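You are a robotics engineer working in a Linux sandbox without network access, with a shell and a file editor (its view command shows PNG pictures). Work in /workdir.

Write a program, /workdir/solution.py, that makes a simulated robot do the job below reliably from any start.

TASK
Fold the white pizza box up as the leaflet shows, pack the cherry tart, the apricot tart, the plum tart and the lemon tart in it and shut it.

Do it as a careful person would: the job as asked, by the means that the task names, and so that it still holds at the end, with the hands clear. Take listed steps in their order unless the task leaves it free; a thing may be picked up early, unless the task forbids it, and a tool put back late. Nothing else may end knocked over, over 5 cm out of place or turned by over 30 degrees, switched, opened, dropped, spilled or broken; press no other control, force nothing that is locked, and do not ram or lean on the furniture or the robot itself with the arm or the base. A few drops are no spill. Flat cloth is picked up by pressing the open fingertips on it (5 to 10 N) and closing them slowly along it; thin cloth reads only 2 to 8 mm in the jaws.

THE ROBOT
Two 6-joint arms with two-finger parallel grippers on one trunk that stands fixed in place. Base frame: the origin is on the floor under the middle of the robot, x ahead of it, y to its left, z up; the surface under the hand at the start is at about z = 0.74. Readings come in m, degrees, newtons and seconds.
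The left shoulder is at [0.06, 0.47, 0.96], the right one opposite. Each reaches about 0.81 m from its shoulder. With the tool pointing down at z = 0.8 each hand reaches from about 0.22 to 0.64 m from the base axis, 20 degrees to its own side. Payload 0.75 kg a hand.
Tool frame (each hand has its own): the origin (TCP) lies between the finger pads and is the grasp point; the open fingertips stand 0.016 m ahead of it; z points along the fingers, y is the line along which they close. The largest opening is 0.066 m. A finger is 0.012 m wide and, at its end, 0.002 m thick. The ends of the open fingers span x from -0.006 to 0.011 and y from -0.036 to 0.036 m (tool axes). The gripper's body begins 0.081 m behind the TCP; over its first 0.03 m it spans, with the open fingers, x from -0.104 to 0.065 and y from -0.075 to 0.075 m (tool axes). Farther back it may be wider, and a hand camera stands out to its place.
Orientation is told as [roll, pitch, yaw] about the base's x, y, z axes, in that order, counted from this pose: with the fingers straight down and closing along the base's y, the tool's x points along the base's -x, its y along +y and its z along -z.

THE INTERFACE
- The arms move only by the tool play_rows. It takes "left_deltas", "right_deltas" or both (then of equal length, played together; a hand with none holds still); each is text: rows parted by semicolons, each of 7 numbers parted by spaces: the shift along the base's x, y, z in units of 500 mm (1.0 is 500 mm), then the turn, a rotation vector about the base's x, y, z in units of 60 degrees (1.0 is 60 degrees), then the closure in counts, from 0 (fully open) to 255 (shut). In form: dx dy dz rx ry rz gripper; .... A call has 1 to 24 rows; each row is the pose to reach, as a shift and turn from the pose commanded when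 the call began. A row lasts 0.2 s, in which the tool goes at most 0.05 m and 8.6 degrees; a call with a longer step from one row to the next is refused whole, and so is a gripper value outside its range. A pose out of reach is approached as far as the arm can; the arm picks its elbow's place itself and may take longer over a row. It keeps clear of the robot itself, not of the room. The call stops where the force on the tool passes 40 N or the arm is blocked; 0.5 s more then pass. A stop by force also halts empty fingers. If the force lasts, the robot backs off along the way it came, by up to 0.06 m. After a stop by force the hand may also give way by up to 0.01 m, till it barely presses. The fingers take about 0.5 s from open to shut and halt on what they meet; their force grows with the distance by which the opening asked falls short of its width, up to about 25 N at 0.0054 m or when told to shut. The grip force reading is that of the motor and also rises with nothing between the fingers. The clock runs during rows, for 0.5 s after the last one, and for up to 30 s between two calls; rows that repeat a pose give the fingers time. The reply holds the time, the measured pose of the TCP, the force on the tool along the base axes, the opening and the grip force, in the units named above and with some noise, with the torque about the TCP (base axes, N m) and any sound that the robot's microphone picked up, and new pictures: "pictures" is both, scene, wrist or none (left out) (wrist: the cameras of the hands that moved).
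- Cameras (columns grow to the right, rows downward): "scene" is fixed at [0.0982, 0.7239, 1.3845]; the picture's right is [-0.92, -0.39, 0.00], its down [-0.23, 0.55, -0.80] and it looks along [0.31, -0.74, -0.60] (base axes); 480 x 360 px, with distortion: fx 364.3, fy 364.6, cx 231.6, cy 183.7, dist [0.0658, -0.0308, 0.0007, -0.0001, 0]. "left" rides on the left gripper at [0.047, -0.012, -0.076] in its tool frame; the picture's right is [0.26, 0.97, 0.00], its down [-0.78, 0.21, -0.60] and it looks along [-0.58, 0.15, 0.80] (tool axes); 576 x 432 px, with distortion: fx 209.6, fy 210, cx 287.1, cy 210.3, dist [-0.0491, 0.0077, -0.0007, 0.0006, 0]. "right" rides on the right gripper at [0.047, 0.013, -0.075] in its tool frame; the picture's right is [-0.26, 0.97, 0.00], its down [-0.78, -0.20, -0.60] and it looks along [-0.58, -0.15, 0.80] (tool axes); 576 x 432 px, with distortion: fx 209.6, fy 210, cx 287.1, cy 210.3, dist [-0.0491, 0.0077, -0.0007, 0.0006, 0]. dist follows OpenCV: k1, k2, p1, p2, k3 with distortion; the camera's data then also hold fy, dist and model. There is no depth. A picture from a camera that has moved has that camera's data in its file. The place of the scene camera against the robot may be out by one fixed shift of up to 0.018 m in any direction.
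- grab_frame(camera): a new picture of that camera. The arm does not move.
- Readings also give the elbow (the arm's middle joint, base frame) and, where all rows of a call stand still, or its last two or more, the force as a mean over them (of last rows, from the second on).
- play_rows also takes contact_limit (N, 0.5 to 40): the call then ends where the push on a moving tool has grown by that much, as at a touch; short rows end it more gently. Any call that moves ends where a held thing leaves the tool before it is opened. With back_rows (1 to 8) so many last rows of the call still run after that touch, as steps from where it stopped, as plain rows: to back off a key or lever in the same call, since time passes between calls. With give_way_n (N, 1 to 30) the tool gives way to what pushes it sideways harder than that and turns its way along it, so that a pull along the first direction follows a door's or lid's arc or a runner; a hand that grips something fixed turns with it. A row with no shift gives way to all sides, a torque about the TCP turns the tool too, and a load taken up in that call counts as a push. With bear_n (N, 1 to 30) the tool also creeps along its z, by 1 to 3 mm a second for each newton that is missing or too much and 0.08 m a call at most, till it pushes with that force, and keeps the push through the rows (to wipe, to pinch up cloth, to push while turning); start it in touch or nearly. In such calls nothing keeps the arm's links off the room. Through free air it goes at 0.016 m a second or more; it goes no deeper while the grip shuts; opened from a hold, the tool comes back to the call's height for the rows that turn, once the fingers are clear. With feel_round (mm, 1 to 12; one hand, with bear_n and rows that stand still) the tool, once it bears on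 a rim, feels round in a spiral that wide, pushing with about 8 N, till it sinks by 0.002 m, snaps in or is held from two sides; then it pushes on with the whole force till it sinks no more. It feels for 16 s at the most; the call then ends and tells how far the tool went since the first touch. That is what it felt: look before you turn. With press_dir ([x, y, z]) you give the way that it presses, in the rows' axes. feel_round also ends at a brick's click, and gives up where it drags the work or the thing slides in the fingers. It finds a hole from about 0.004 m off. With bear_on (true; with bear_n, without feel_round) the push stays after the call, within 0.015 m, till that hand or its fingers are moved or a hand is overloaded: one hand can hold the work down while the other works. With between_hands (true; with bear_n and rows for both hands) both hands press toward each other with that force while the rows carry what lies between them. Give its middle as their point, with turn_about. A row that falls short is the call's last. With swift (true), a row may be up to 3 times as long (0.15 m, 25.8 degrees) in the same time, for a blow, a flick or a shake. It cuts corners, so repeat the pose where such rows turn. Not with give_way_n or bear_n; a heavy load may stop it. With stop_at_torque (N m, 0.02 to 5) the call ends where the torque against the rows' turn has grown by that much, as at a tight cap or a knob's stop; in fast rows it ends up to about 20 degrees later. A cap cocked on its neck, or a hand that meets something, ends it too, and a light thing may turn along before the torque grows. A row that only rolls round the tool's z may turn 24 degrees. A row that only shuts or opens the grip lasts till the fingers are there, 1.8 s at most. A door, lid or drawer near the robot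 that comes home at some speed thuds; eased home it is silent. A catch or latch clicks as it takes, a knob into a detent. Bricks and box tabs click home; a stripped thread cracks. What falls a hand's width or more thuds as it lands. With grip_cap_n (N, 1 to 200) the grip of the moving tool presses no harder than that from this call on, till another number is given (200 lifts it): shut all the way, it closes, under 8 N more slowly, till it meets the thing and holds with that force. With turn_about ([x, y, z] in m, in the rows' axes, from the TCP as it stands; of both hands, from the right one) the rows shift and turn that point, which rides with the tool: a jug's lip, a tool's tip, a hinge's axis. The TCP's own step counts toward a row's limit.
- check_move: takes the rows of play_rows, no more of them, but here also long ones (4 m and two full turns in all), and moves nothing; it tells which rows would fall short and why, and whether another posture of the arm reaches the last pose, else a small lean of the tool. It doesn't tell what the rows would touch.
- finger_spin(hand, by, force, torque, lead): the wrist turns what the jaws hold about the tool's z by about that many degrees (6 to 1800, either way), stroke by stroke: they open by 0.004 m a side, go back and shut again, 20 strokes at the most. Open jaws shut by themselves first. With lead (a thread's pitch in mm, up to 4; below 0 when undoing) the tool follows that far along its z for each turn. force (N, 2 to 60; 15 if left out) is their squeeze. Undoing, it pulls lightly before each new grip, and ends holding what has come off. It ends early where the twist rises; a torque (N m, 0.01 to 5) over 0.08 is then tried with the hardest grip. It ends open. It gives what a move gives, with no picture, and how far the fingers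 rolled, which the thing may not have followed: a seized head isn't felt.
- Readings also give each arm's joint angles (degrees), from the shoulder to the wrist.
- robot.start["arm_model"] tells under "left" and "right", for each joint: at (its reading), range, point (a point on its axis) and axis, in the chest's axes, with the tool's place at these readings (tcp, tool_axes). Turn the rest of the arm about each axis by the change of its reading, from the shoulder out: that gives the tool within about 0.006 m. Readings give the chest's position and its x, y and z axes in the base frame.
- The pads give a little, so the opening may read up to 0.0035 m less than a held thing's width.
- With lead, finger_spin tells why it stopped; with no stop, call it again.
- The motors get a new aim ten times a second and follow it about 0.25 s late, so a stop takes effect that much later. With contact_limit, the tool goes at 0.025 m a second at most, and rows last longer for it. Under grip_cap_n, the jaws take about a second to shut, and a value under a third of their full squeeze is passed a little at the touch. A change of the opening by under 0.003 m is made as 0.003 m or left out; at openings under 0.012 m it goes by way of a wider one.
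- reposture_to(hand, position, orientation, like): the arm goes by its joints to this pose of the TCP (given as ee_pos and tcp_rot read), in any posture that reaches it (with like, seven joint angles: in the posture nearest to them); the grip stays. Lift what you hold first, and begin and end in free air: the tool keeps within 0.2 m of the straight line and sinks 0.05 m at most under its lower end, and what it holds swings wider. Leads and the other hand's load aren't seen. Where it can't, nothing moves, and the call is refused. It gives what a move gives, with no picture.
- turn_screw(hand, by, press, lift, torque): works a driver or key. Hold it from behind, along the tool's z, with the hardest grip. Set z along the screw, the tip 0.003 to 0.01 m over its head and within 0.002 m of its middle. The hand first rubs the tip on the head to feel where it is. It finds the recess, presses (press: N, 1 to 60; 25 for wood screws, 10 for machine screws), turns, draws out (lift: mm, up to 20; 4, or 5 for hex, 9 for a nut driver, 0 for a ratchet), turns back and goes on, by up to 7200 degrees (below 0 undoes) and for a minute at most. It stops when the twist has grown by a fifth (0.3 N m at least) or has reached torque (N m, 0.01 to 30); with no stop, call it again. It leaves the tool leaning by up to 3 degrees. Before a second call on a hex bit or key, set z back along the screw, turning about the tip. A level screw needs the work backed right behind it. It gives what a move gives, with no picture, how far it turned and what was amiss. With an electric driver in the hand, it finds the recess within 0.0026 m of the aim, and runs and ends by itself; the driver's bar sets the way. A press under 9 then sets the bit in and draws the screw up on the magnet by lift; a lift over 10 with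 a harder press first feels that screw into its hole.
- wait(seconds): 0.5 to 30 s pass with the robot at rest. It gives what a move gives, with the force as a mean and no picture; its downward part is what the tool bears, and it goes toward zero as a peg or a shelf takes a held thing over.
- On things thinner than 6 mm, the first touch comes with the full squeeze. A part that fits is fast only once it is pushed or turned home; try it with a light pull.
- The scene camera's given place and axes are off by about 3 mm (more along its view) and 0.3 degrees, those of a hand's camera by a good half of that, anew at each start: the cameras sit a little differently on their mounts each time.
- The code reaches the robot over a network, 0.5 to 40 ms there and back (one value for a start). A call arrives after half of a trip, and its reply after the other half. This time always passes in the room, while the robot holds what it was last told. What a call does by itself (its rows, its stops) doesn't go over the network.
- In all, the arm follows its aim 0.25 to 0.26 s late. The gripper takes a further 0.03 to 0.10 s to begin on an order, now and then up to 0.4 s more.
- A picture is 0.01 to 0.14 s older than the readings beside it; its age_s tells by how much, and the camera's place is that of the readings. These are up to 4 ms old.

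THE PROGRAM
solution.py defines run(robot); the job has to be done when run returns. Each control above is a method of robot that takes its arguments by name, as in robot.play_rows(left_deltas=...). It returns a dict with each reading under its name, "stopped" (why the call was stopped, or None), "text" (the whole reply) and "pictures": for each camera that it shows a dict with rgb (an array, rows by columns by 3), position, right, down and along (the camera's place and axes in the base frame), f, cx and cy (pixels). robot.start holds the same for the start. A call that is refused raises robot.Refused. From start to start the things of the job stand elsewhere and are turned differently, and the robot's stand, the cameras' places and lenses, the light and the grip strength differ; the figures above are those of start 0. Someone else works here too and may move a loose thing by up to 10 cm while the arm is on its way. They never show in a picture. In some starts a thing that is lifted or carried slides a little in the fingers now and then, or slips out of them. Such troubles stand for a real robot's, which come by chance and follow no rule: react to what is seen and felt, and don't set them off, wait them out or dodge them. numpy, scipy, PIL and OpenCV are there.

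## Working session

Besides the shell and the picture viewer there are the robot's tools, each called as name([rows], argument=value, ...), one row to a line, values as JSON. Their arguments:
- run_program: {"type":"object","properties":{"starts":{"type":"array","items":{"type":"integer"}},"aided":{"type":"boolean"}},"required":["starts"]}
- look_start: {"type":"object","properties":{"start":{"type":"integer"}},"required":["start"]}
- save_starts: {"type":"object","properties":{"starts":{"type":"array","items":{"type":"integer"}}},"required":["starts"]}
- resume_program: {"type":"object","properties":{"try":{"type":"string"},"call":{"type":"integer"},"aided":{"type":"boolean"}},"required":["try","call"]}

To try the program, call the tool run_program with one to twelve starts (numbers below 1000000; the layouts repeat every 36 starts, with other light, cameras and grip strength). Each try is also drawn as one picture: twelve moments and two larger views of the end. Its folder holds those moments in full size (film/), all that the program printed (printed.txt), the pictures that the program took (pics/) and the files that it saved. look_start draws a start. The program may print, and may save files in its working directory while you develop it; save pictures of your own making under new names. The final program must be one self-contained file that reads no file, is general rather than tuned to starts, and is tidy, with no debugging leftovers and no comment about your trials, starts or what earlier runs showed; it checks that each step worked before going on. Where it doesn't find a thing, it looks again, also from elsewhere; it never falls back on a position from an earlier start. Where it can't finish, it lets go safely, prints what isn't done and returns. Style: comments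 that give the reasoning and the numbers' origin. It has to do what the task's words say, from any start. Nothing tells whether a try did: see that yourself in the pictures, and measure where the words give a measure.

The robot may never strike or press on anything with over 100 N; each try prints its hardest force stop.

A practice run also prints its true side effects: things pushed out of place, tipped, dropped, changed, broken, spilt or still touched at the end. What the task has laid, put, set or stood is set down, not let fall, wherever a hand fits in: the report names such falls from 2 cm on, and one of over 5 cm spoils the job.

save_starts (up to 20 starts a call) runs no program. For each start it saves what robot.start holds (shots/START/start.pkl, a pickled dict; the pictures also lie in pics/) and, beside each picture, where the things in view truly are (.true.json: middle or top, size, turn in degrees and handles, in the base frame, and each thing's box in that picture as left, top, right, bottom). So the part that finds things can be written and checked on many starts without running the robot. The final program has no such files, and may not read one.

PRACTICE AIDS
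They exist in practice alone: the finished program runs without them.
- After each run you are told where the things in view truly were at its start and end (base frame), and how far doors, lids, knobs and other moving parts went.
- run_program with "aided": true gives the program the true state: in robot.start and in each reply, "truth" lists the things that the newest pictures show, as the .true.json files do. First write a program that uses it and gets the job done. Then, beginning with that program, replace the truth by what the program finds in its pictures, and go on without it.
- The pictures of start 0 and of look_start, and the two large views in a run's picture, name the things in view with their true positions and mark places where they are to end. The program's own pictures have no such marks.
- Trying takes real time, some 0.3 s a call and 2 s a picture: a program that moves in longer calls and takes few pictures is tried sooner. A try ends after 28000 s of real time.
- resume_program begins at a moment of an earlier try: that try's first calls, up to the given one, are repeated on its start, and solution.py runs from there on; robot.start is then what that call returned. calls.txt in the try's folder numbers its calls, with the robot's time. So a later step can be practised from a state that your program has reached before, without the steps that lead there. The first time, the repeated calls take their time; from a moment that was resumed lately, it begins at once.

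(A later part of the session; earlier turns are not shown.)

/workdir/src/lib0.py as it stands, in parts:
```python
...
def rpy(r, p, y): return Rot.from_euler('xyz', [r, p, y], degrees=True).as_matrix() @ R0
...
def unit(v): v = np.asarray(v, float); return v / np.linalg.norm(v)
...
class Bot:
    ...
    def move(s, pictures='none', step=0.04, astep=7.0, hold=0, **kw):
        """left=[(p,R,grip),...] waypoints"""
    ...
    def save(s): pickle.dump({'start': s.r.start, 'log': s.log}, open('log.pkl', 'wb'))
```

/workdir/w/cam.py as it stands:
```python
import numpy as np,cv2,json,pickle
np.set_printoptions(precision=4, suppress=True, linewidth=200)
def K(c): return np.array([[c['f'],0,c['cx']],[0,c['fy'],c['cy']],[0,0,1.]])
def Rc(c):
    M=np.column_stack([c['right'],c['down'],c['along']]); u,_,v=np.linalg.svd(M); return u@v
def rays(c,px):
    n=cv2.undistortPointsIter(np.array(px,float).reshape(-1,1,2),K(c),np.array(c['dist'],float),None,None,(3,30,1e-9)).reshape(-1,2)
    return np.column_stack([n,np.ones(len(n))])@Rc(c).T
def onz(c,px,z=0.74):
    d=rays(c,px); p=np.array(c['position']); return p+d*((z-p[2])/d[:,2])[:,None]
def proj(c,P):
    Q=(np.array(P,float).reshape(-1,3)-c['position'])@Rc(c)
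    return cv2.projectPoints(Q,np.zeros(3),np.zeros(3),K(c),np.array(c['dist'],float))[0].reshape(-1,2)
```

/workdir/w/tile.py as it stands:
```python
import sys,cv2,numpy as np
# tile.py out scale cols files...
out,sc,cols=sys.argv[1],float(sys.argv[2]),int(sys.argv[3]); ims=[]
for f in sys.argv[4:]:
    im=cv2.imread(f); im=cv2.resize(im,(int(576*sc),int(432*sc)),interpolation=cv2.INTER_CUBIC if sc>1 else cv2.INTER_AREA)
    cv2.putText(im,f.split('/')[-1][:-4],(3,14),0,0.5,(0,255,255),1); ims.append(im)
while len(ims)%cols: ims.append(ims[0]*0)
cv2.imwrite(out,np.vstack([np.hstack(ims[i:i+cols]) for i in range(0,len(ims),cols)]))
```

View /workdir/w/b.png

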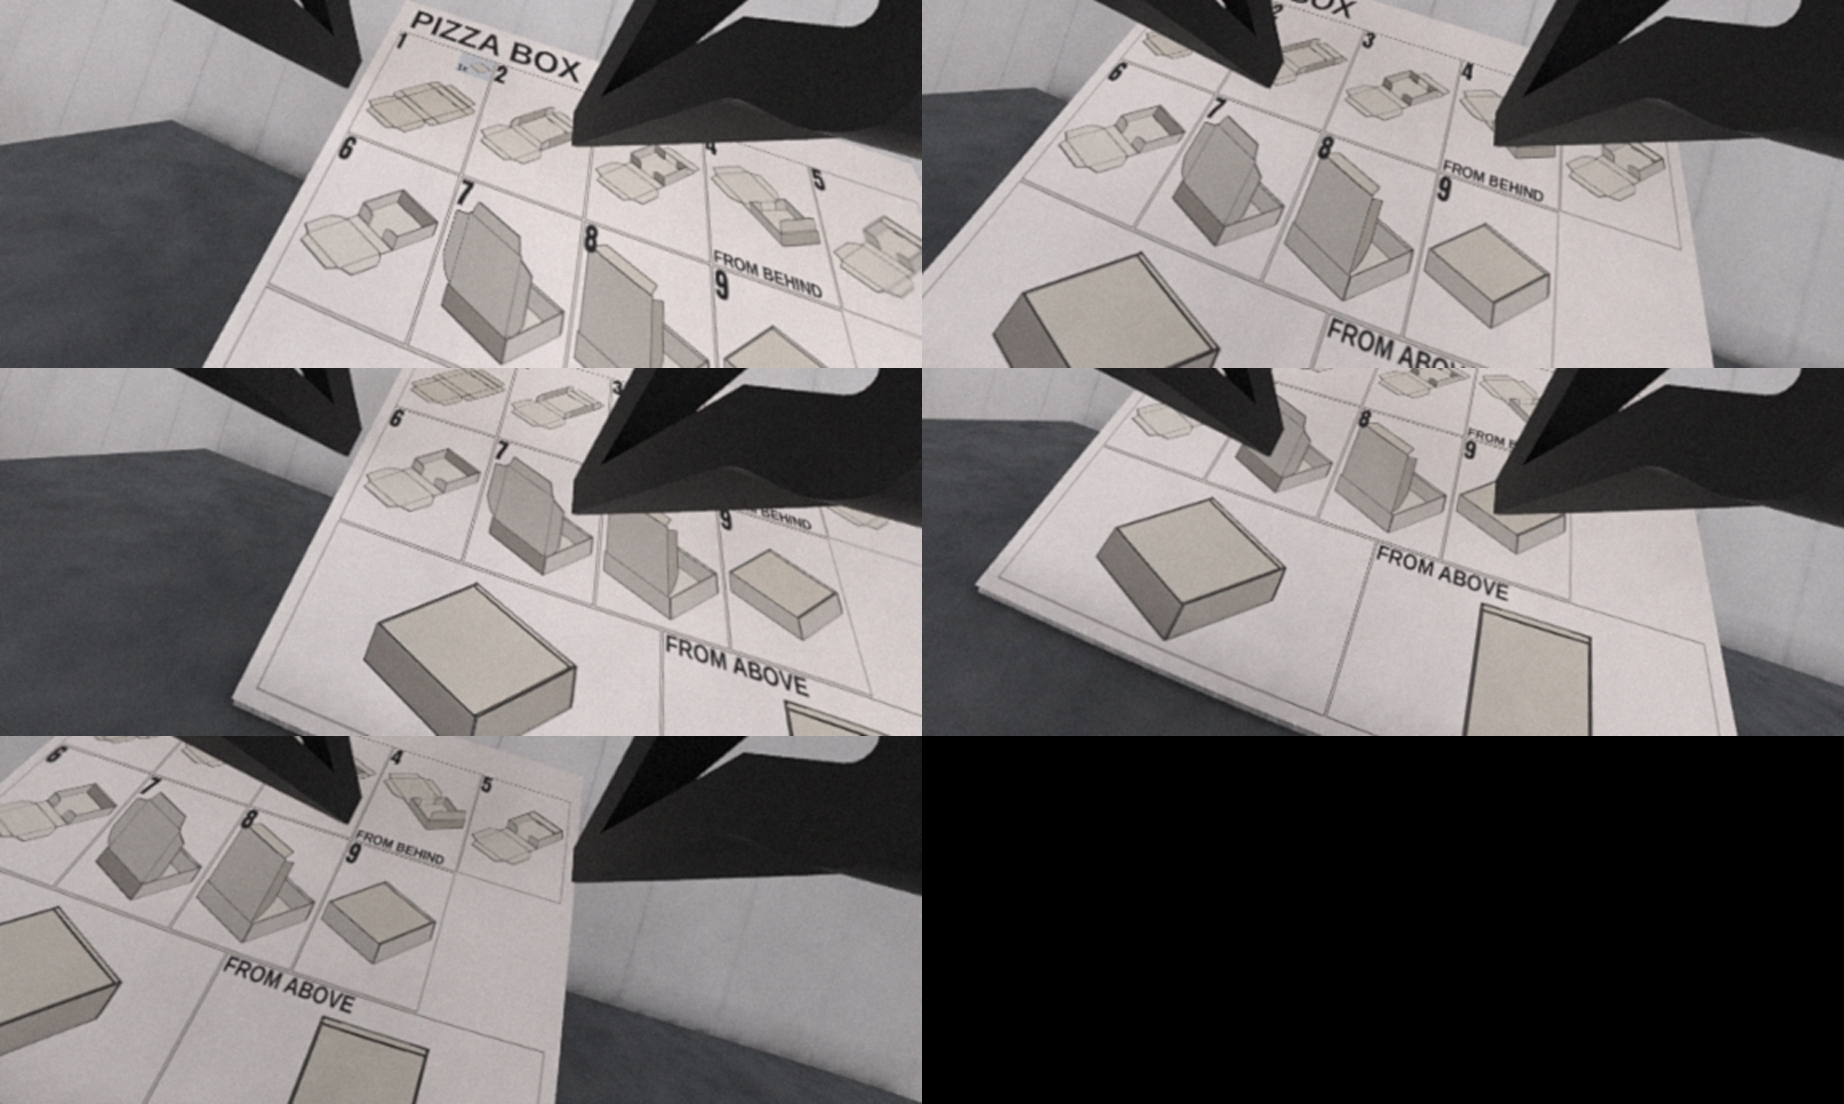

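```bash
cd /workdir
cat > w/rect.py <<'E'
import sys; sys.path.insert(0,'w')
from cam import *
L=pickle.load(open('runs/004_start0/log.pkl','rb'))['log']
o=np.array([0.393,0.02,0.743]); a=np.radians(28); R=np.array([[np.cos(a),-np.sin(a),0],[np.sin(a),np.cos(a),0],[0,0,1]])
X,Y=np.meshgrid(np.arange(-170,170,1.),np.arange(400,-230,-1.))
P=np.column_stack([X.ravel(),Y.ravel(),0*X.ravel()])/1000@R.T+o
ims=[]
for k,h in [(7,'left'),(8,'left'),(9,'left'),(11,'left'),(12,'right'),(13,'right')]:
    c=L[k-1]['rep']['pictures'][h]; uv=proj(c,P).astype(np.float32); 
    uv[((P-c['position'])@c['along'])<0.02]=-1
    im=cv2.remap(c['rgb'][:,:,::-1].copy(),uv[:,0].reshape(X.shape),uv[:,1].reshape(X.shape),cv2.INTER_CUBIC)
    for x in (-91.5,91.5): cv2.line(im,(int(x+170),0),(int(x+170),630),(0,0,255),1)
    for y in (-96.6,96.6,327.4): cv2.line(im,(0,int(400-y)),(340,int(400-y)),(0,0,255),1)
    ims.append(im)
cv2.imwrite('w/b.png',np.hstack(ims))
E
python3 w/rect.py
```

```text
(no output)
```

View /workdir/w/b.png

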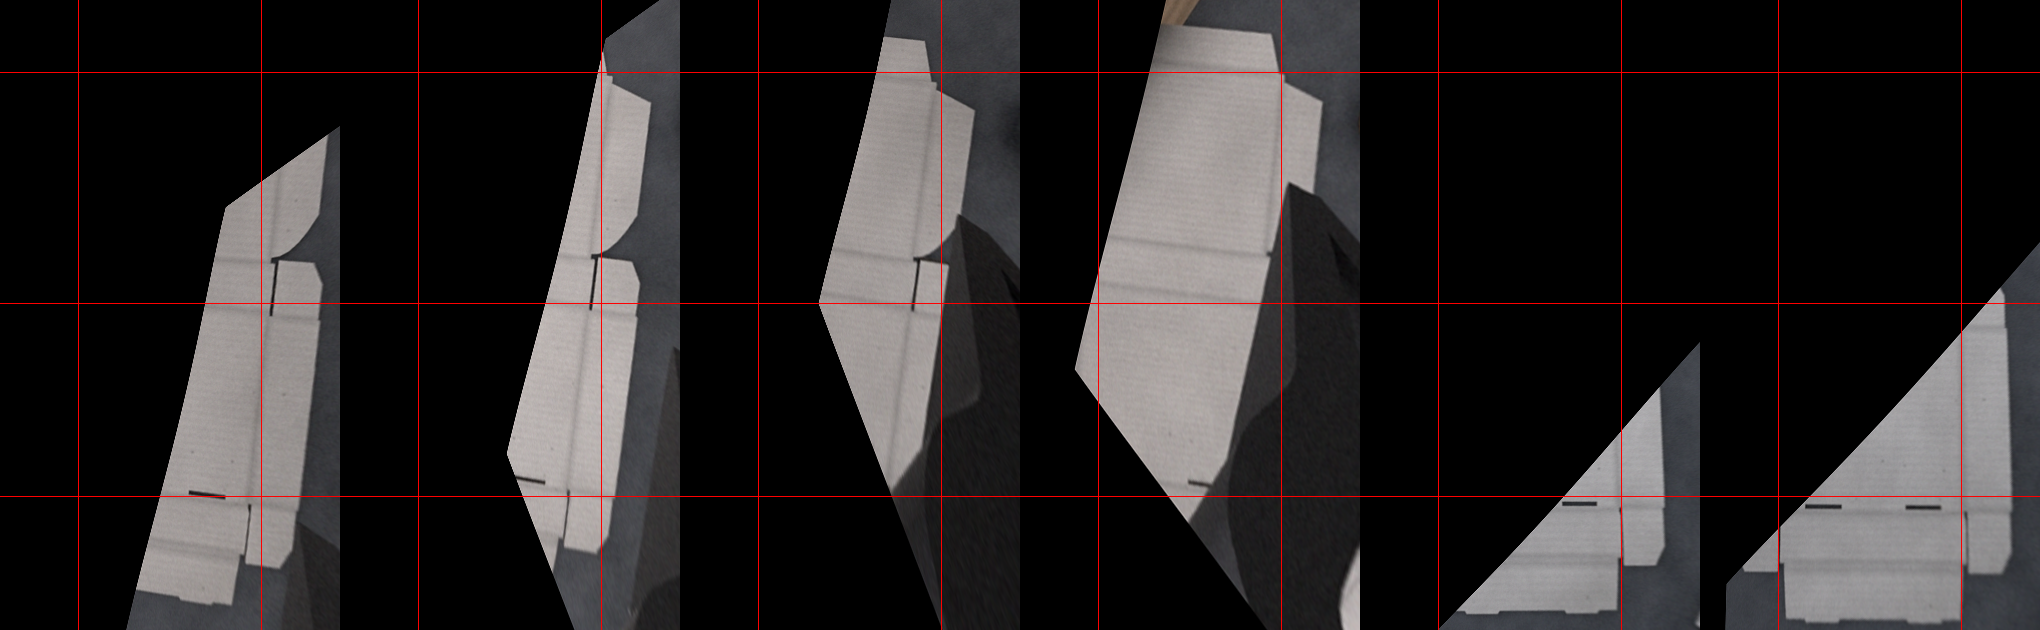

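```bash
cd /workdir && cat > w/fit0.py <<'E'
import sys; sys.path.insert(0,'w')
from cam import *
from scipy.optimize import least_squares
from scipy.spatial.transform import Rotation as Rot
from scipy.ndimage import map_coordinates
# right half outline (mm), anticlockwise from front centre
half=np.array([(0,-196),(33,-196),(34,-199),(67,-199),(68,-196),(88,-196),(88,-145),(91.5,-145),(94,-145),(94,-151.5),(130,-151.5),(138,-130),(138,-93.2),(139.5,-93.2),(139.5,93.2),(138,93.2),(138,127),(130,147),(94,147),(88,147),(100,152),(113,165),(124.5,187),(124.5,301),(87,319),(87,327.4),(83,327.4),(73,367),(0,367)],float)
def samples(poly,skip=5):
    P=[];N=[]
    for a,b in zip(poly[:-1],poly[1:]):
        l=np.linalg.norm(b-a)
        if l<20: continue
        t=(b-a)/l
        for s in np.arange(skip,l-skip,4): P.append(a+t*s); N.append([t[1],-t[0]])
    P=np.array(P);N=np.array(N)
    return np.vstack([P,P*[-1,1]]),np.vstack([N,N*[-1,1]])
def moved(c,x):
    R=Rot.from_rotvec(x[3:]).as_matrix()@Rc(c); d=dict(c); d.update(position=np.array(c['position'])+x[:3],right=R[:,0],down=R[:,1],along=R[:,2]); return d
def tobox(c,o,yaw):
    R=Rot.from_euler('z',yaw,degrees=True).as_matrix(); d=dict(c)
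    d['position']=R.T@(np.array(c['position'])-o)
    for k in ('right','down','along'): d[k]=R.T@np.array(c[k])
    return d
def fit(c,half,x=None):
    P,N=samples(half); g=cv2.GaussianBlur(c['rgb'].mean(2).astype(np.float32),(0,0),0.8); x=np.zeros(6) if x is None else x
    H,W=g.shape
    for rng in (30,25,20,12,8,5,3,3):
        d=moved(c,x)
        P3=np.column_stack([P/1000,np.zeros(len(P))]); N3=np.column_stack([N,np.zeros(len(P))])
        P3[:,2]=np.where(((d['position']-P3)*N3).sum(1)>0,-0.0028,0)
        uv=proj(d,P3); T=proj(d,P3+0.001*np.cross([0,0,1],N3))-uv; n=np.column_stack([T[:,1],-T[:,0]]); n/=np.linalg.norm(n,axis=1)[:,None]
        n*=np.sign(((proj(d,P3+0.001*N3)-uv)*n).sum(1))[:,None]
        Q=(P3-d['position'])@Rc(d)
        ok=(Q[:,2]>0.03)&(np.hypot(Q[:,0],Q[:,1])<2.2*Q[:,2])&(uv[:,0]>4)&(uv[:,0]<W-4)&(uv[:,1]>4)&(uv[:,1]<H-4)
        s=np.arange(-rng-2,rng+2.1,0.25); pr=map_coordinates(g,[uv[:,1:]+n[:,1:]*s,uv[:,:1]+n[:,:1]*s],order=1,mode='nearest')
        gr=pr[:,:-8]-pr[:,8:]; gr=gr*(pr[:,8:]>48); k=gr.argmax(1); ok&=gr.max(1)>35; tgt=uv+n*s[4:-4][k][:,None]
        r=least_squares(lambda x:np.r_[((proj(moved(c,x),P3[ok])-tgt[ok])*n[ok]).sum(1),x[:3]/0.02,x[3:]/0.1],x,loss='cauchy',f_scale=max(0.5,rng/5),x_scale=0.01); x=r.x
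    return x,ok.sum(),np.median(abs(r.fun))
if __name__=='__main__':
    L=pickle.load(open('runs/004_start0/log.pkl','rb'))['log']; S=pickle.load(open('shots/0/start.pkl','rb'))
    cs=[L[k-1]['rep']['pictures'][h] for k,h in [(7,'left'),(8,'left'),(9,'left'),(11,'left'),(12,'right'),(13,'right'),(14,'right')]]+[S['pictures'][h] for h in ('left','right','scene')]
    X,Y=np.meshgrid(np.arange(0,150,.4),np.arange(380,-210,-.4)); P=np.column_stack([X.ravel(),Y.ravel(),0*X.ravel()])/1000
    ims=[]
    for c in cs:
        c=tobox(c,np.array([0.393,0.02,0.7428]),28); x,n,m=fit(c,half); print(x[:3]*1000,np.degrees(x[3:]),n,m)
        d=moved(c,x); uv=proj(d,P).astype(np.float32); uv[((P-d['position'])@d['along'])<0.02]=-1
        im=cv2.remap(c['rgb'][:,:,::-1].copy(),uv[:,0].reshape(X.shape),uv[:,1].reshape(X.shape),cv2.INTER_CUBIC)
        px=lambda p:(np.array([p[...,0],380-p[...,1]]).T/.4*8).astype(np.int32)
        for p in half: cv2.circle(im,tuple(int(v) for v in px(p)),16,(0,0,255),-1,cv2.LINE_AA,3)
        for y in (-151.4,-144.6,-96.6,96.6,144.6,327.4): cv2.circle(im,tuple(int(v) for v in px(np.array([70,y]))),16,(255,0,0),-1,cv2.LINE_AA,3)
        for p in [(91.5,0),(86.9,240),(116,93.2),(116,-93.2)]: cv2.circle(im,tuple(int(v) for v in px(np.array(p))),16,(255,0,0),-1,cv2.LINE_AA,3)
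        ims.append(im)
    cv2.imwrite('w/b.png',np.hstack([ims[k] for k in (0,2,7,5)]))
E
python3 w/fit0.py
```

```text
[11.1513  1.3624 -0.2208] [-1.0922  2.7983  6.0194] 129 0.25214601256890085
[-3.4078 -1.7899 -4.8638] [-1.1641 -0.5046  6.821 ] 123 0.25272495909677994
[  40.3687   -0.6893 -143.3778] [ -1.5045 -39.7941   0.9861] 15 0.26257680722842985
[-186.473    58.2831  -37.6179] [-12.7657 -28.1671   6.066 ] 105 0.26412814188670647
[-4.0381  5.7447  5.5325] [ 2.5392 -0.6936 -0.0047] 87 0.012938925870557881
[-3.0598  7.7263  7.3894] [2.69   0.1676 0.3847] 129 0.03527400564948695
[-6.6855  7.2171  5.7936] [ 2.7578 -0.8374 -0.2978] 90 0.19910381288725587
[10.3935 -4.4868  2.6719] [1.0115 2.6179 5.3132] 132 0.25955787797458596
[-9.811   6.9495  1.1972] [ 2.831  -2.0298 -0.0423] 163 0.23124870320428617
[ -7.4853  -2.4479 -17.3554] [ 0.0052 -0.0181 -0.1176] 272 0.25039763029197004
```

View /workdir/w/b.png

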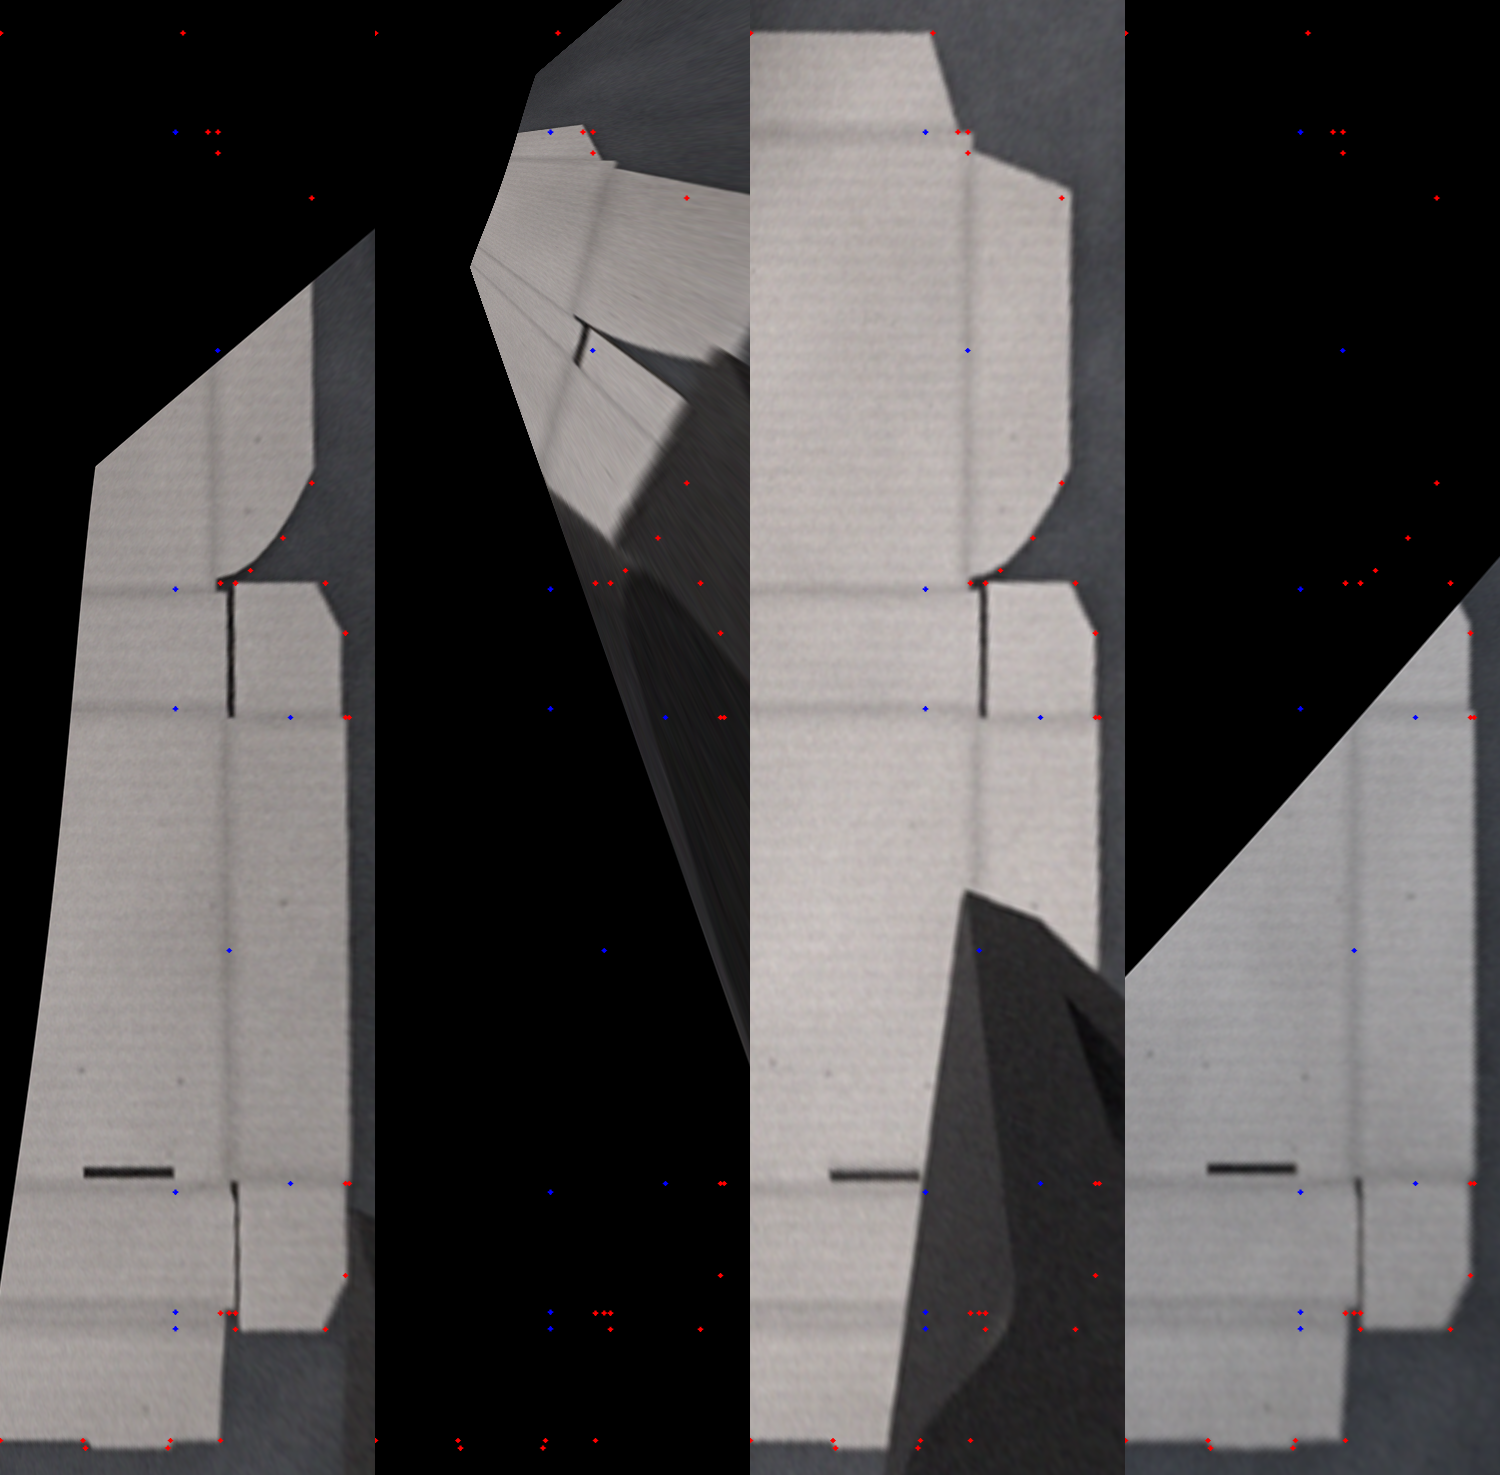

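```bash
cd /workdir && cat > src/e1.py <<'E'
def run(robot):
    b = Bot(robot); rng=np.random.default_rng(1)
    T={t['name']:t for t in robot.start['truth']}; o=np.array(T['white pizza box']['centre']); 
    park={'left':np.array([0.28,0.42,1.0]),'right':np.array([0.28,-0.42,1.0])}
    b.move(left=[(park['left'],rpy(0,0,0),0)],right=[(park['right'],rpy(0,0,0),0)])
    for h,sg in (('left',1),('right',-1)):
        for i in range(14):
            R=rpy(rng.uniform(-15,40)*-sg,rng.uniform(-25,20),rng.uniform(-80,20)*sg)
            tgt=o+[rng.uniform(-.05,.05),rng.uniform(-.08,.12),0]
            v=R@unit([-0.25,0,1]); cam=tgt-v*rng.uniform(0.2,0.3); p=cam-R@[0.047,0,-0.076]
            p[0]=np.clip(p[0],0.27,0.52); p[2]=max(p[2],0.83)
            b.move(**{h:[(p,R,0)]},pictures='wrist',hold=1)
        for g in (0,60,120,180,255):
            b.move(**{h:[(o+[-0.06,0.03,0.045],rpy(0,0,0),g)]},pictures='wrist',hold=4)
        b.move(**{h:[(o+[-0.06,0.03,0.2],rpy(0,0,0),0),(park[h],rpy(0,0,0),0)]})
    b.save()
E
cat src/lib0.py src/e1.py > solution.py
```

```text
(no output)
```

run_program(starts=[0,14,18], aided=true)

```text
start 0: the program ran to its end; ended at 88 s after 41 calls; force stops 0; side effects: none; picture: runs/005_start0/film.png
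truly, at the start (base frame, m): white pizza box middle [0.393, 0.02, 0.741], turned 28.0 degrees; cherry tart middle [0.42, 0.368, 0.751], turned 51.0 degrees; white pizza box inside top [0.392, 0.022, 0.743], turned 28.0 degrees; apricot tart middle [0.357, -0.462, 0.751], turned -123.0 degrees; plum tart middle [0.512, 0.344, 0.751], turned -88.0 degrees; lemon tart middle [0.501, -0.327, 0.751], turned -112.0 degrees; white pizza box right back ear middle [0.437, 0.181, 0.741], turned to 0.0 degrees (shut 90.0, open 0.0); white pizza box back wall middle [0.336, 0.127, 0.741], turned to -0.0 degrees (shut 90.0, open 0.0); white pizza box left front ear middle [0.349, -0.142, 0.741], turned to -0.0 degrees (shut 90.0, open 0.0); white pizza box left side middle [0.291, -0.034, 0.741], turned to 0.0 degrees (shut 90.0, open 0.0); white pizza box right lid wing middle [0.372, 0.281, 0.741], turned to 0.0 degrees (shut 90.0, open 0.0); white pizza box lid middle [0.281, 0.228, 0.741], turned to 0.0 degrees (shut 90.0, open 0.0); white pizza box right side middle [0.495, 0.075, 0.741], turned to 0.0 degrees (shut 90.0, open 0.0); white pizza box front wall middle [0.45, -0.086, 0.741], turned to -0.0 degrees (shut 90.0, open 0.0); white pizza box wall top middle [0.463, -0.11, 0.741], turned to -0.0 degrees (shut 90.0, open 0.0); white pizza box inner wall middle [0.476, -0.134, 0.741], turned to 0.0 degrees (shut 90.0, open 0.0)
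truly, at the end (base frame, m): white pizza box middle [0.393, 0.02, 0.741], turned 28.0 degrees; cherry tart middle [0.42, 0.368, 0.751], turned 51.0 degrees; white pizza box inside top [0.392, 0.022, 0.743], turned 28.0 degrees; apricot tart middle [0.357, -0.462, 0.751], turned -123.0 degrees; plum tart middle [0.512, 0.344, 0.751], turned -88.0 degrees; lemon tart middle [0.501, -0.327, 0.751], turned -112.0 degrees; white pizza box lid flap middle [0.228, 0.326, 0.741], turned to 0.0 degrees (shut 90.0, open 0.0); white pizza box right lid wing middle [0.372, 0.281, 0.741], turned to 0.0 degrees (shut 90.0, open 0.0); white pizza box lid middle [0.281, 0.228, 0.741], turned to 0.0 degrees (shut 90.0, open 0.0); white pizza box left front ear middle [0.349, -0.142, 0.741], turned to -0.0 degrees (shut 90.0, open 0.0); white pizza box left lid wing middle [0.186, 0.181, 0.741], turned to 0.0 degrees (shut 90.0, open 0.0)
truly, parts that move: white pizza box right back ear turns from 90 (shut) to 0 (open) degrees: 0 at the start, 0 to 0 on the way, 0 at the end; white pizza box back wall turns from 90 (shut) to 0 (open) degrees: -0 at the start, -0 to -0 on the way, -0 at the end; white pizza box left front ear turns from 90 (shut) to 0 (open) degrees: -0 at the start, -0 to -0 on the way, -0 at the end; white pizza box left side turns from 90 (shut) to 0 (open) degrees: 0 at the start, 0 to 0 on the way, 0 at the end; white pizza box right lid wing turns from 90 (shut) to 0 (open) degrees: 0 at the start, 0 to 0 on the way, 0 at the end; white pizza box lid turns from 90 (shut) to 0 (open) degrees: 0 at the start, 0 to 0 on the way, 0 at the end; white pizza box right side turns from 90 (shut) to 0 (open) degrees: 0 at the start, 0 to 0 on the way, 0 at the end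; white pizza box front wall turns from 90 (shut) to 0 (open) degrees: -0 at the start, -0 to -0 on the way, -0 at the end

start 14: the program ran to its end; ended at 88 s after 41 calls; force stops 0; side effects: none; picture: runs/005_start14/film.png
truly, at the start (base frame, m): white pizza box middle [0.38, -0.098, 0.741], turned 9.0 degrees; cherry tart middle [0.341, 0.334, 0.751], turned -112.0 degrees; white pizza box inside top [0.38, -0.096, 0.743], turned 9.0 degrees; apricot tart middle [0.334, -0.409, 0.751], turned 45.0 degrees; plum tart middle [0.495, 0.304, 0.751], turned -120.0 degrees; lemon tart middle [0.455, -0.398, 0.751], turned -22.0 degrees; white pizza box front wall middle [0.399, -0.217, 0.741], turned to -0.0 degrees (shut 90.0, open 0.0); white pizza box wall top middle [0.404, -0.244, 0.741], turned to -0.0 degrees (shut 90.0, open 0.0); white pizza box inner wall middle [0.408, -0.271, 0.741], turned to 0.0 degrees (shut 90.0, open 0.0); white pizza box left front ear middle [0.285, -0.237, 0.741], turned to -0.0 degrees (shut 90.0, open 0.0); white pizza box left back ear middle [0.247, 0.003, 0.741], turned to 0.0 degrees (shut 90.0, open 0.0); white pizza box left side middle [0.266, -0.116, 0.741], turned to 0.0 degrees (shut 90.0, open 0.0); white pizza box back wall middle [0.361, 0.021, 0.741], turned to -0.0 degrees (shut 90.0, open 0.0); white pizza box left lid wing middle [0.238, 0.122, 0.741], turned to 0.0 degrees (shut 90.0, open 0.0); white pizza box right front ear middle [0.514, -0.2, 0.741], turned to -0.0 degrees (shut 90.0, open 0.0); white pizza box lid middle [0.343, 0.135, 0.741], turned to 0.0 degrees (shut 90.0, open 0.0)
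truly, at the end (base frame, m): white pizza box middle [0.38, -0.098, 0.741], turned 9.0 degrees; cherry tart middle [0.341, 0.334, 0.751], turned -112.0 degrees; white pizza box inside top [0.38, -0.096, 0.743], turned 9.0 degrees; apricot tart middle [0.334, -0.409, 0.751], turned 45.0 degrees; plum tart middle [0.495, 0.304, 0.751], turned -120.0 degrees; lemon tart middle [0.455, -0.398, 0.751], turned -22.0 degrees; white pizza box left front ear middle [0.285, -0.237, 0.741], turned to -0.0 degrees (shut 90.0, open 0.0); white pizza box inner wall middle [0.408, -0.271, 0.741], turned to 0.0 degrees (shut 90.0, open 0.0); white pizza box wall top middle [0.404, -0.244, 0.741], turned to -0.0 degrees (shut 90.0, open 0.0); white pizza box front wall middle [0.399, -0.217, 0.741], turned to -0.0 degrees (shut 90.0, open 0.0); white pizza box left side middle [0.266, -0.116, 0.741], turned to 0.0 degrees (shut 90.0, open 0.0); white pizza box right front ear middle [0.514, -0.2, 0.741], turned to -0.0 degrees (shut 90.0, open 0.0)
truly, parts that move: white pizza box front wall turns from 90 (shut) to 0 (open) degrees: -0 at the start, -0 to -0 on the way, -0 at the end; white pizza box wall top turns from 90 (shut) to 0 (open) degrees: -0 at the start, -0 to -0 on the way, -0 at the end; white pizza box inner wall turns from 90 (shut) to 0 (open) degrees: 0 at the start, 0 to 0 on the way, 0 at the end; white pizza box left front ear turns from 90 (shut) to 0 (open) degrees: -0 at the start, -0 to -0 on the way, -0 at the end; white pizza box left back ear turns from 90 (shut) to 0 (open) degrees: 0 at the start, 0 to 0 on the way, 0 at the end; white pizza box left side turns from 90 (shut) to 0 (open) degrees: 0 at the start, 0 to 0 on the way, 0 at the end;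 white pizza box back wall turns from 90 (shut) to 0 (open) degrees: -0 at the start, -0 to -0 on the way, -0 at the end; white pizza box left lid wing turns from 90 (shut) to 0 (open) degrees: 0 at the start, 0 to 0 on the way, 0 at the end

start 18: the program ran to its end; ended at 88 s after 41 calls; force stops 0; side effects: none; picture: runs/005_start18/film.png
truly, at the start (base frame, m): white pizza box middle [0.378, 0.066, 0.741], turned -1.0 degrees; cherry tart middle [0.446, 0.526, 0.751], turned -41.0 degrees; white pizza box inside top [0.378, 0.068, 0.743], turned -1.0 degrees; apricot tart middle [0.429, -0.252, 0.751], turned 35.0 degrees; plum tart middle [0.613, 0.407, 0.751], turned 104.0 degrees; lemon tart middle [0.452, -0.405, 0.751], turned -103.0 degrees; white pizza box left front ear middle [0.26, -0.054, 0.741], turned to -0.0 degrees (shut 90.0, open 0.0); white pizza box wall top middle [0.375, -0.082, 0.741], turned to -0.0 degrees (shut 90.0, open 0.0); white pizza box inner wall middle [0.375, -0.109, 0.741], turned to 0.0 degrees (shut 90.0, open 0.0); white pizza box front wall middle [0.376, -0.055, 0.741], turned to -0.0 degrees (shut 90.0, open 0.0); white pizza box left side middle [0.262, 0.068, 0.741], turned to 0.0 degrees (shut 90.0, open 0.0); white pizza box back wall middle [0.38, 0.187, 0.741], turned to -0.0 degrees (shut 90.0, open 0.0); white pizza box lid middle [0.382, 0.302, 0.741], turned to 0.0 degrees (shut 90.0, open 0.0); white pizza box left back ear middle [0.264, 0.188, 0.741], turned to 0.0 degrees (shut 90.0, open 0.0); white pizza box left lid wing middle [0.276, 0.307, 0.741], turned to 0.0 degrees (shut 90.0, open 0.0); white pizza box right back ear middle [0.495, 0.184, 0.741], turned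 to 0.0 degrees (shut 90.0, open 0.0)
truly, at the end (base frame, m): white pizza box middle [0.378, 0.066, 0.741], turned -1.0 degrees; cherry tart middle [0.446, 0.526, 0.751], turned -41.0 degrees; white pizza box inside top [0.378, 0.068, 0.743], turned -1.0 degrees; plum tart middle [0.613, 0.407, 0.751], turned 104.0 degrees; lemon tart middle [0.452, -0.405, 0.751], turned -103.0 degrees; white pizza box lid flap middle [0.384, 0.413, 0.741], turned to 0.0 degrees (shut 90.0, open 0.0); white pizza box left lid wing middle [0.276, 0.307, 0.741], turned to 0.0 degrees (shut 90.0, open 0.0); white pizza box lid middle [0.382, 0.302, 0.741], turned to 0.0 degrees (shut 90.0, open 0.0); white pizza box left back ear middle [0.264, 0.188, 0.741], turned to 0.0 degrees (shut 90.0, open 0.0); white pizza box right lid wing middle [0.488, 0.304, 0.741], turned to 0.0 degrees (shut 90.0, open 0.0); white pizza box back wall middle [0.38, 0.187, 0.741], turned to -0.0 degrees (shut 90.0, open 0.0)
truly, parts that move: white pizza box left front ear turns from 90 (shut) to 0 (open) degrees: -0 at the start, -0 to -0 on the way, -0 at the end; white pizza box wall top turns from 90 (shut) to 0 (open) degrees: -0 at the start, -0 to -0 on the way, -0 at the end; white pizza box inner wall turns from 90 (shut) to 0 (open) degrees: 0 at the start, 0 to 0 on the way, 0 at the end; white pizza box front wall turns from 90 (shut) to 0 (open) degrees: -0 at the start, -0 to -0 on the way, -0 at the end; white pizza box left side turns from 90 (shut) to 0 (open) degrees: 0 at the start, 0 to 0 on the way, 0 at the end; white pizza box back wall turns from 90 (shut) to 0 (open) degrees: -0 at the start, -0 to -0 on the way, -0 at the end; white pizza box lid turns from 90 (shut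) to 0 (open) degrees: 0 at the start, 0 to 0 on the way, 0 at the end; white pizza box left back ear turns from 90 (shut) to 0 (open) degrees: 0 at the start, 0 to 0 on the way, 0 at the end
```

```bash
cd /workdir && cat > w/dump.py <<'E'
import sys,pickle,cv2,numpy as np
# dump.py rundir out scale cols  call[:cam] ...   (call numbers as in log.pkl, 1-based; a-b ranges)
D=pickle.load(open(sys.argv[1]+'/log.pkl','rb')); L=D['log']; out,sc,cols=sys.argv[2],float(sys.argv[3]),int(sys.argv[4]); ims=[]
for a in sys.argv[5:]:
    k,_,cam=a.partition(':'); lo,_,hi=k.partition('-')
    for i in range(int(lo),min(len(L),int(hi or lo))+1):
        for n,c in ((L[i-1]['rep'] if i else D['start']).get('pictures') or {}).items():
            if cam and n[0] not in cam: continue
            im=cv2.resize(c['rgb'][:,:,::-1],(int(576*sc),int(432*sc)),interpolation=cv2.INTER_CUBIC if sc>1 else cv2.INTER_AREA)
            im=(255*(im/255.)**0.75).astype(np.uint8)
            cv2.putText(im,f"{i} {n} {L[i-1].get('tag','')}",(3,14),0,0.5,(0,255,255),1); ims.append(im)
while len(ims)%cols: ims.append(ims[0]*0)
cv2.imwrite(out,np.vstack([np.hstack(ims[i:i+cols]) for i in range(0,len(ims),cols)]))
E
python3 w/dump.py runs/005_start0 w/b.png 1.4 2 16 18 20 2
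```

```text
(no output)
```

View /workdir/w/b.png

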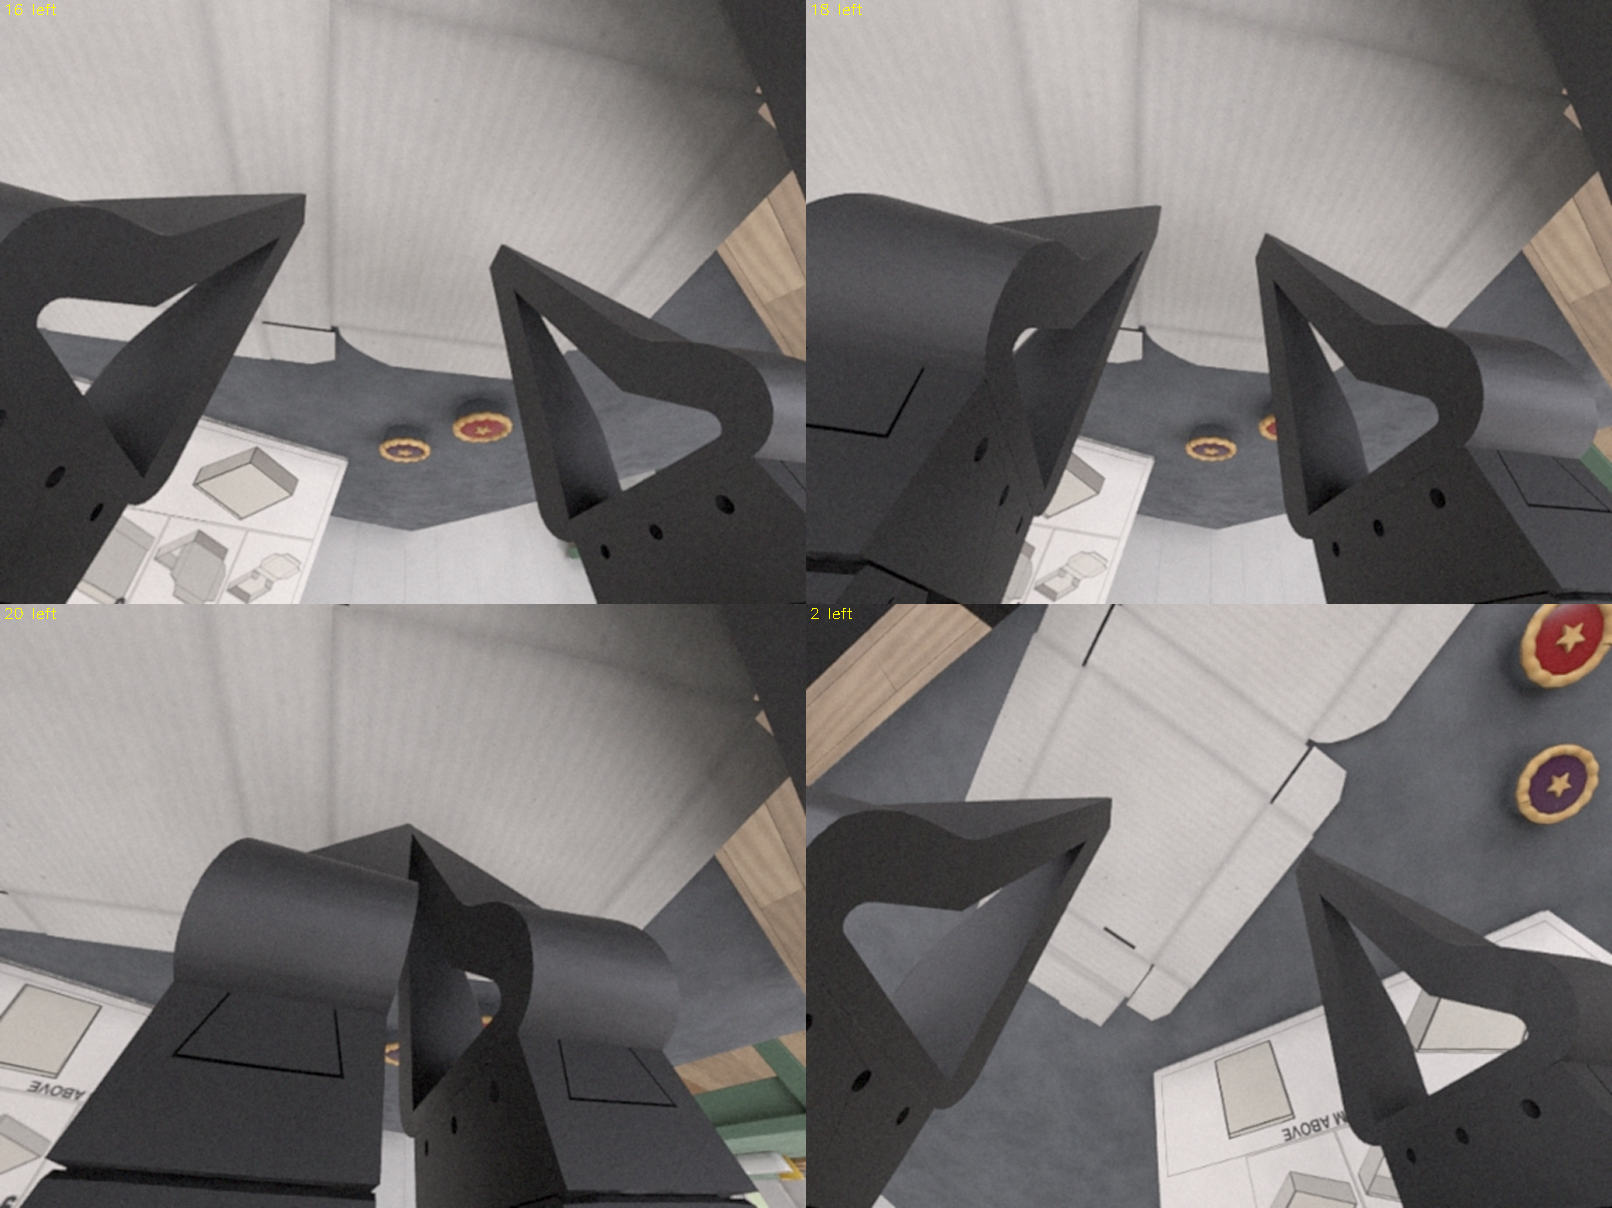

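```bash
cd /workdir && cat > w/fing.py <<'E'
import sys; sys.path.insert(0,'w'); sys.path.insert(0,'src')
from cam import *
from lib0 import *
L=pickle.load(open('runs/005_start0/log.pkl','rb'))['log']
def tool(k,h='left'):
    r=L[k-1]['rep']; c=dict(r['pictures'][h]); p=np.array(r[h+'_ee_pos']); R=rpy(*r[h+'_tcp_rot'])
    c['position']=R.T@(c['position']-p)
    for n in ('right','down','along'): c[n]=R.T@c[n]
    return c,r[h+'_width']
for k in range(16,21): print(tool(k)[1],tool(k)[0]['position'],L[k-1]['rep']['left_finger_force'])
c,w=tool(16)
pairs={'tipA':((305,195),(502,245)),'tipB':((304,224),(490,268)),'apex':((280,238),(515,292)),'knee':((158,305),(625,390)),'holebot':((143,478),(568,520)),'notch':((165,235),(648,342)),'base':((135,503),(560,541)),'scr1':((55,477),(657,532)),'scr2':((97,512),(605,552))}
for n,(a,b) in pairs.items():
    da,db=rays(c,[np.array(a)/1.4-.14,np.array(b)/1.4-.14]); M=np.array([1,-1,1]); p=c['position']
    t=np.linalg.lstsq(np.column_stack([da*M,-db]),p-p*M,rcond=None)[0]; print(n,((p+t[0]*da)*M*1000).round(1),((p+t[1]*db)*1000).round(1))
def ony(c,px,y):
    d=rays(c,np.array(px)/1.4-.14); p=c['position']; return (p+d*((y-p[1])/d[:,1])[:,None])*1000
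print(ony(c,[(502,245),(490,268),(648,342),(700,342),(740,355),(772,410),(755,455),(800,520),(560,541),(540,520),(598,603)],0.033).round(1))
c,w=tool(20)
print(ony(c,[(408,220),(418,278),(410,340),(392,395),(380,585)],0.0).round(1))
def onx(c,px,x):
    d=rays(c,np.array(px)/1.4-.14); p=c['position']; return (p+d*((x-p[0])/d[:,0])[:,None])*1000
for x in (0.02,0.025,0.03): print(x,onx(c,[(175,378),(392,395),(248,234),(418,278),(303,247),(45,555),(378,585),(678,400),(520,440)],x).round(1).tolist())
E
python3 w/fing.py
```

```text
0.0661 [ 0.0469 -0.0134 -0.0743] 0.1
0.0499 [ 0.0469 -0.0135 -0.0743] 0.1
0.0351 [ 0.0472 -0.0134 -0.074 ] 0.2
0.0191 [ 0.0472 -0.0135 -0.0741] 0.0
0.0 [ 0.0471 -0.0134 -0.0741] 18.8
tipA [ 5.9 38.4 30.2] [ 5.8 38.4 30.2]
tipB [-4.7 37.7 28.8] [-4.6 37.7 28.9]
apex [-0.2 39.4  7.1] [-0.3 39.4  7.1]
knee [  9.9  43.5 -39.3] [ 10.   43.5 -39.2]
holebot [-22.7  45.6 -52.8] [-22.7  45.6 -52.6]
notch [ 20.8  42.4 -35.8] [ 20.6  42.4 -36. ]
base [-31.3  48.2 -54.6] [-31.3  48.2 -54.6]
scr1 [ -1.9  45.7 -60.4] [ -1.8  45.7 -60.2]
scr2 [-15.3  45.5 -60.4] [-15.3  45.5 -60.1]
[[ 10.1  33.   19.2]
 [  0.1  33.   19.4]
 [ 25.   33.  -42.4]
 [ 30.3  33.  -47.5]
 [ 32.3  33.  -51.6]
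 [ 30.1  33.  -57.7]
 [ 25.5  33.  -60.4]
 [ 24.4  33.  -66.1]
 [-12.   33.  -59.5]
 [-16.1  33.  -54.9]
 [ -7.8  33.  -68.4]]
[[  5.5   0.   32.6]
 [ 11.3   0.  -16.2]
 [  3.4   0.  -28.9]
 [-12.8   0.  -31.9]
 [-17.7   0.  -65.4]]
0.02 [[20.0, -28.5, -57.1], [20.0, -7.3, -55.0], [20.0, -33.4, -28.2], [20.0, -3.2, -30.2], [20.0, -24.0, -28.5], [20.0, -28.5, -70.3], [20.0, -7.9, -70.4], [20.0, 38.7, -48.5], [20.0, 7.2, -58.2]]
0.025 [[25.0, -25.7, -60.3], [25.0, -8.4, -58.5], [25.0, -29.7, -36.7], [25.0, -5.1, -38.3], [25.0, -22.0, -36.9], [25.0, -25.7, -71.0], [25.0, -8.9, -71.1], [25.0, 29.1, -53.2], [25.0, 3.4, -61.1]]
0.03 [[30.0, -22.9, -63.4], [30.0, -9.5, -62.0], [30.0, -26.0, -45.1], [30.0, -7.0, -46.3], [30.0, -20.1, -45.3], [30.0, -22.9, -71.7], [30.0, -9.9, -71.8], [30.0, 19.5, -57.9], [30.0, -0.4, -64.1]]
```

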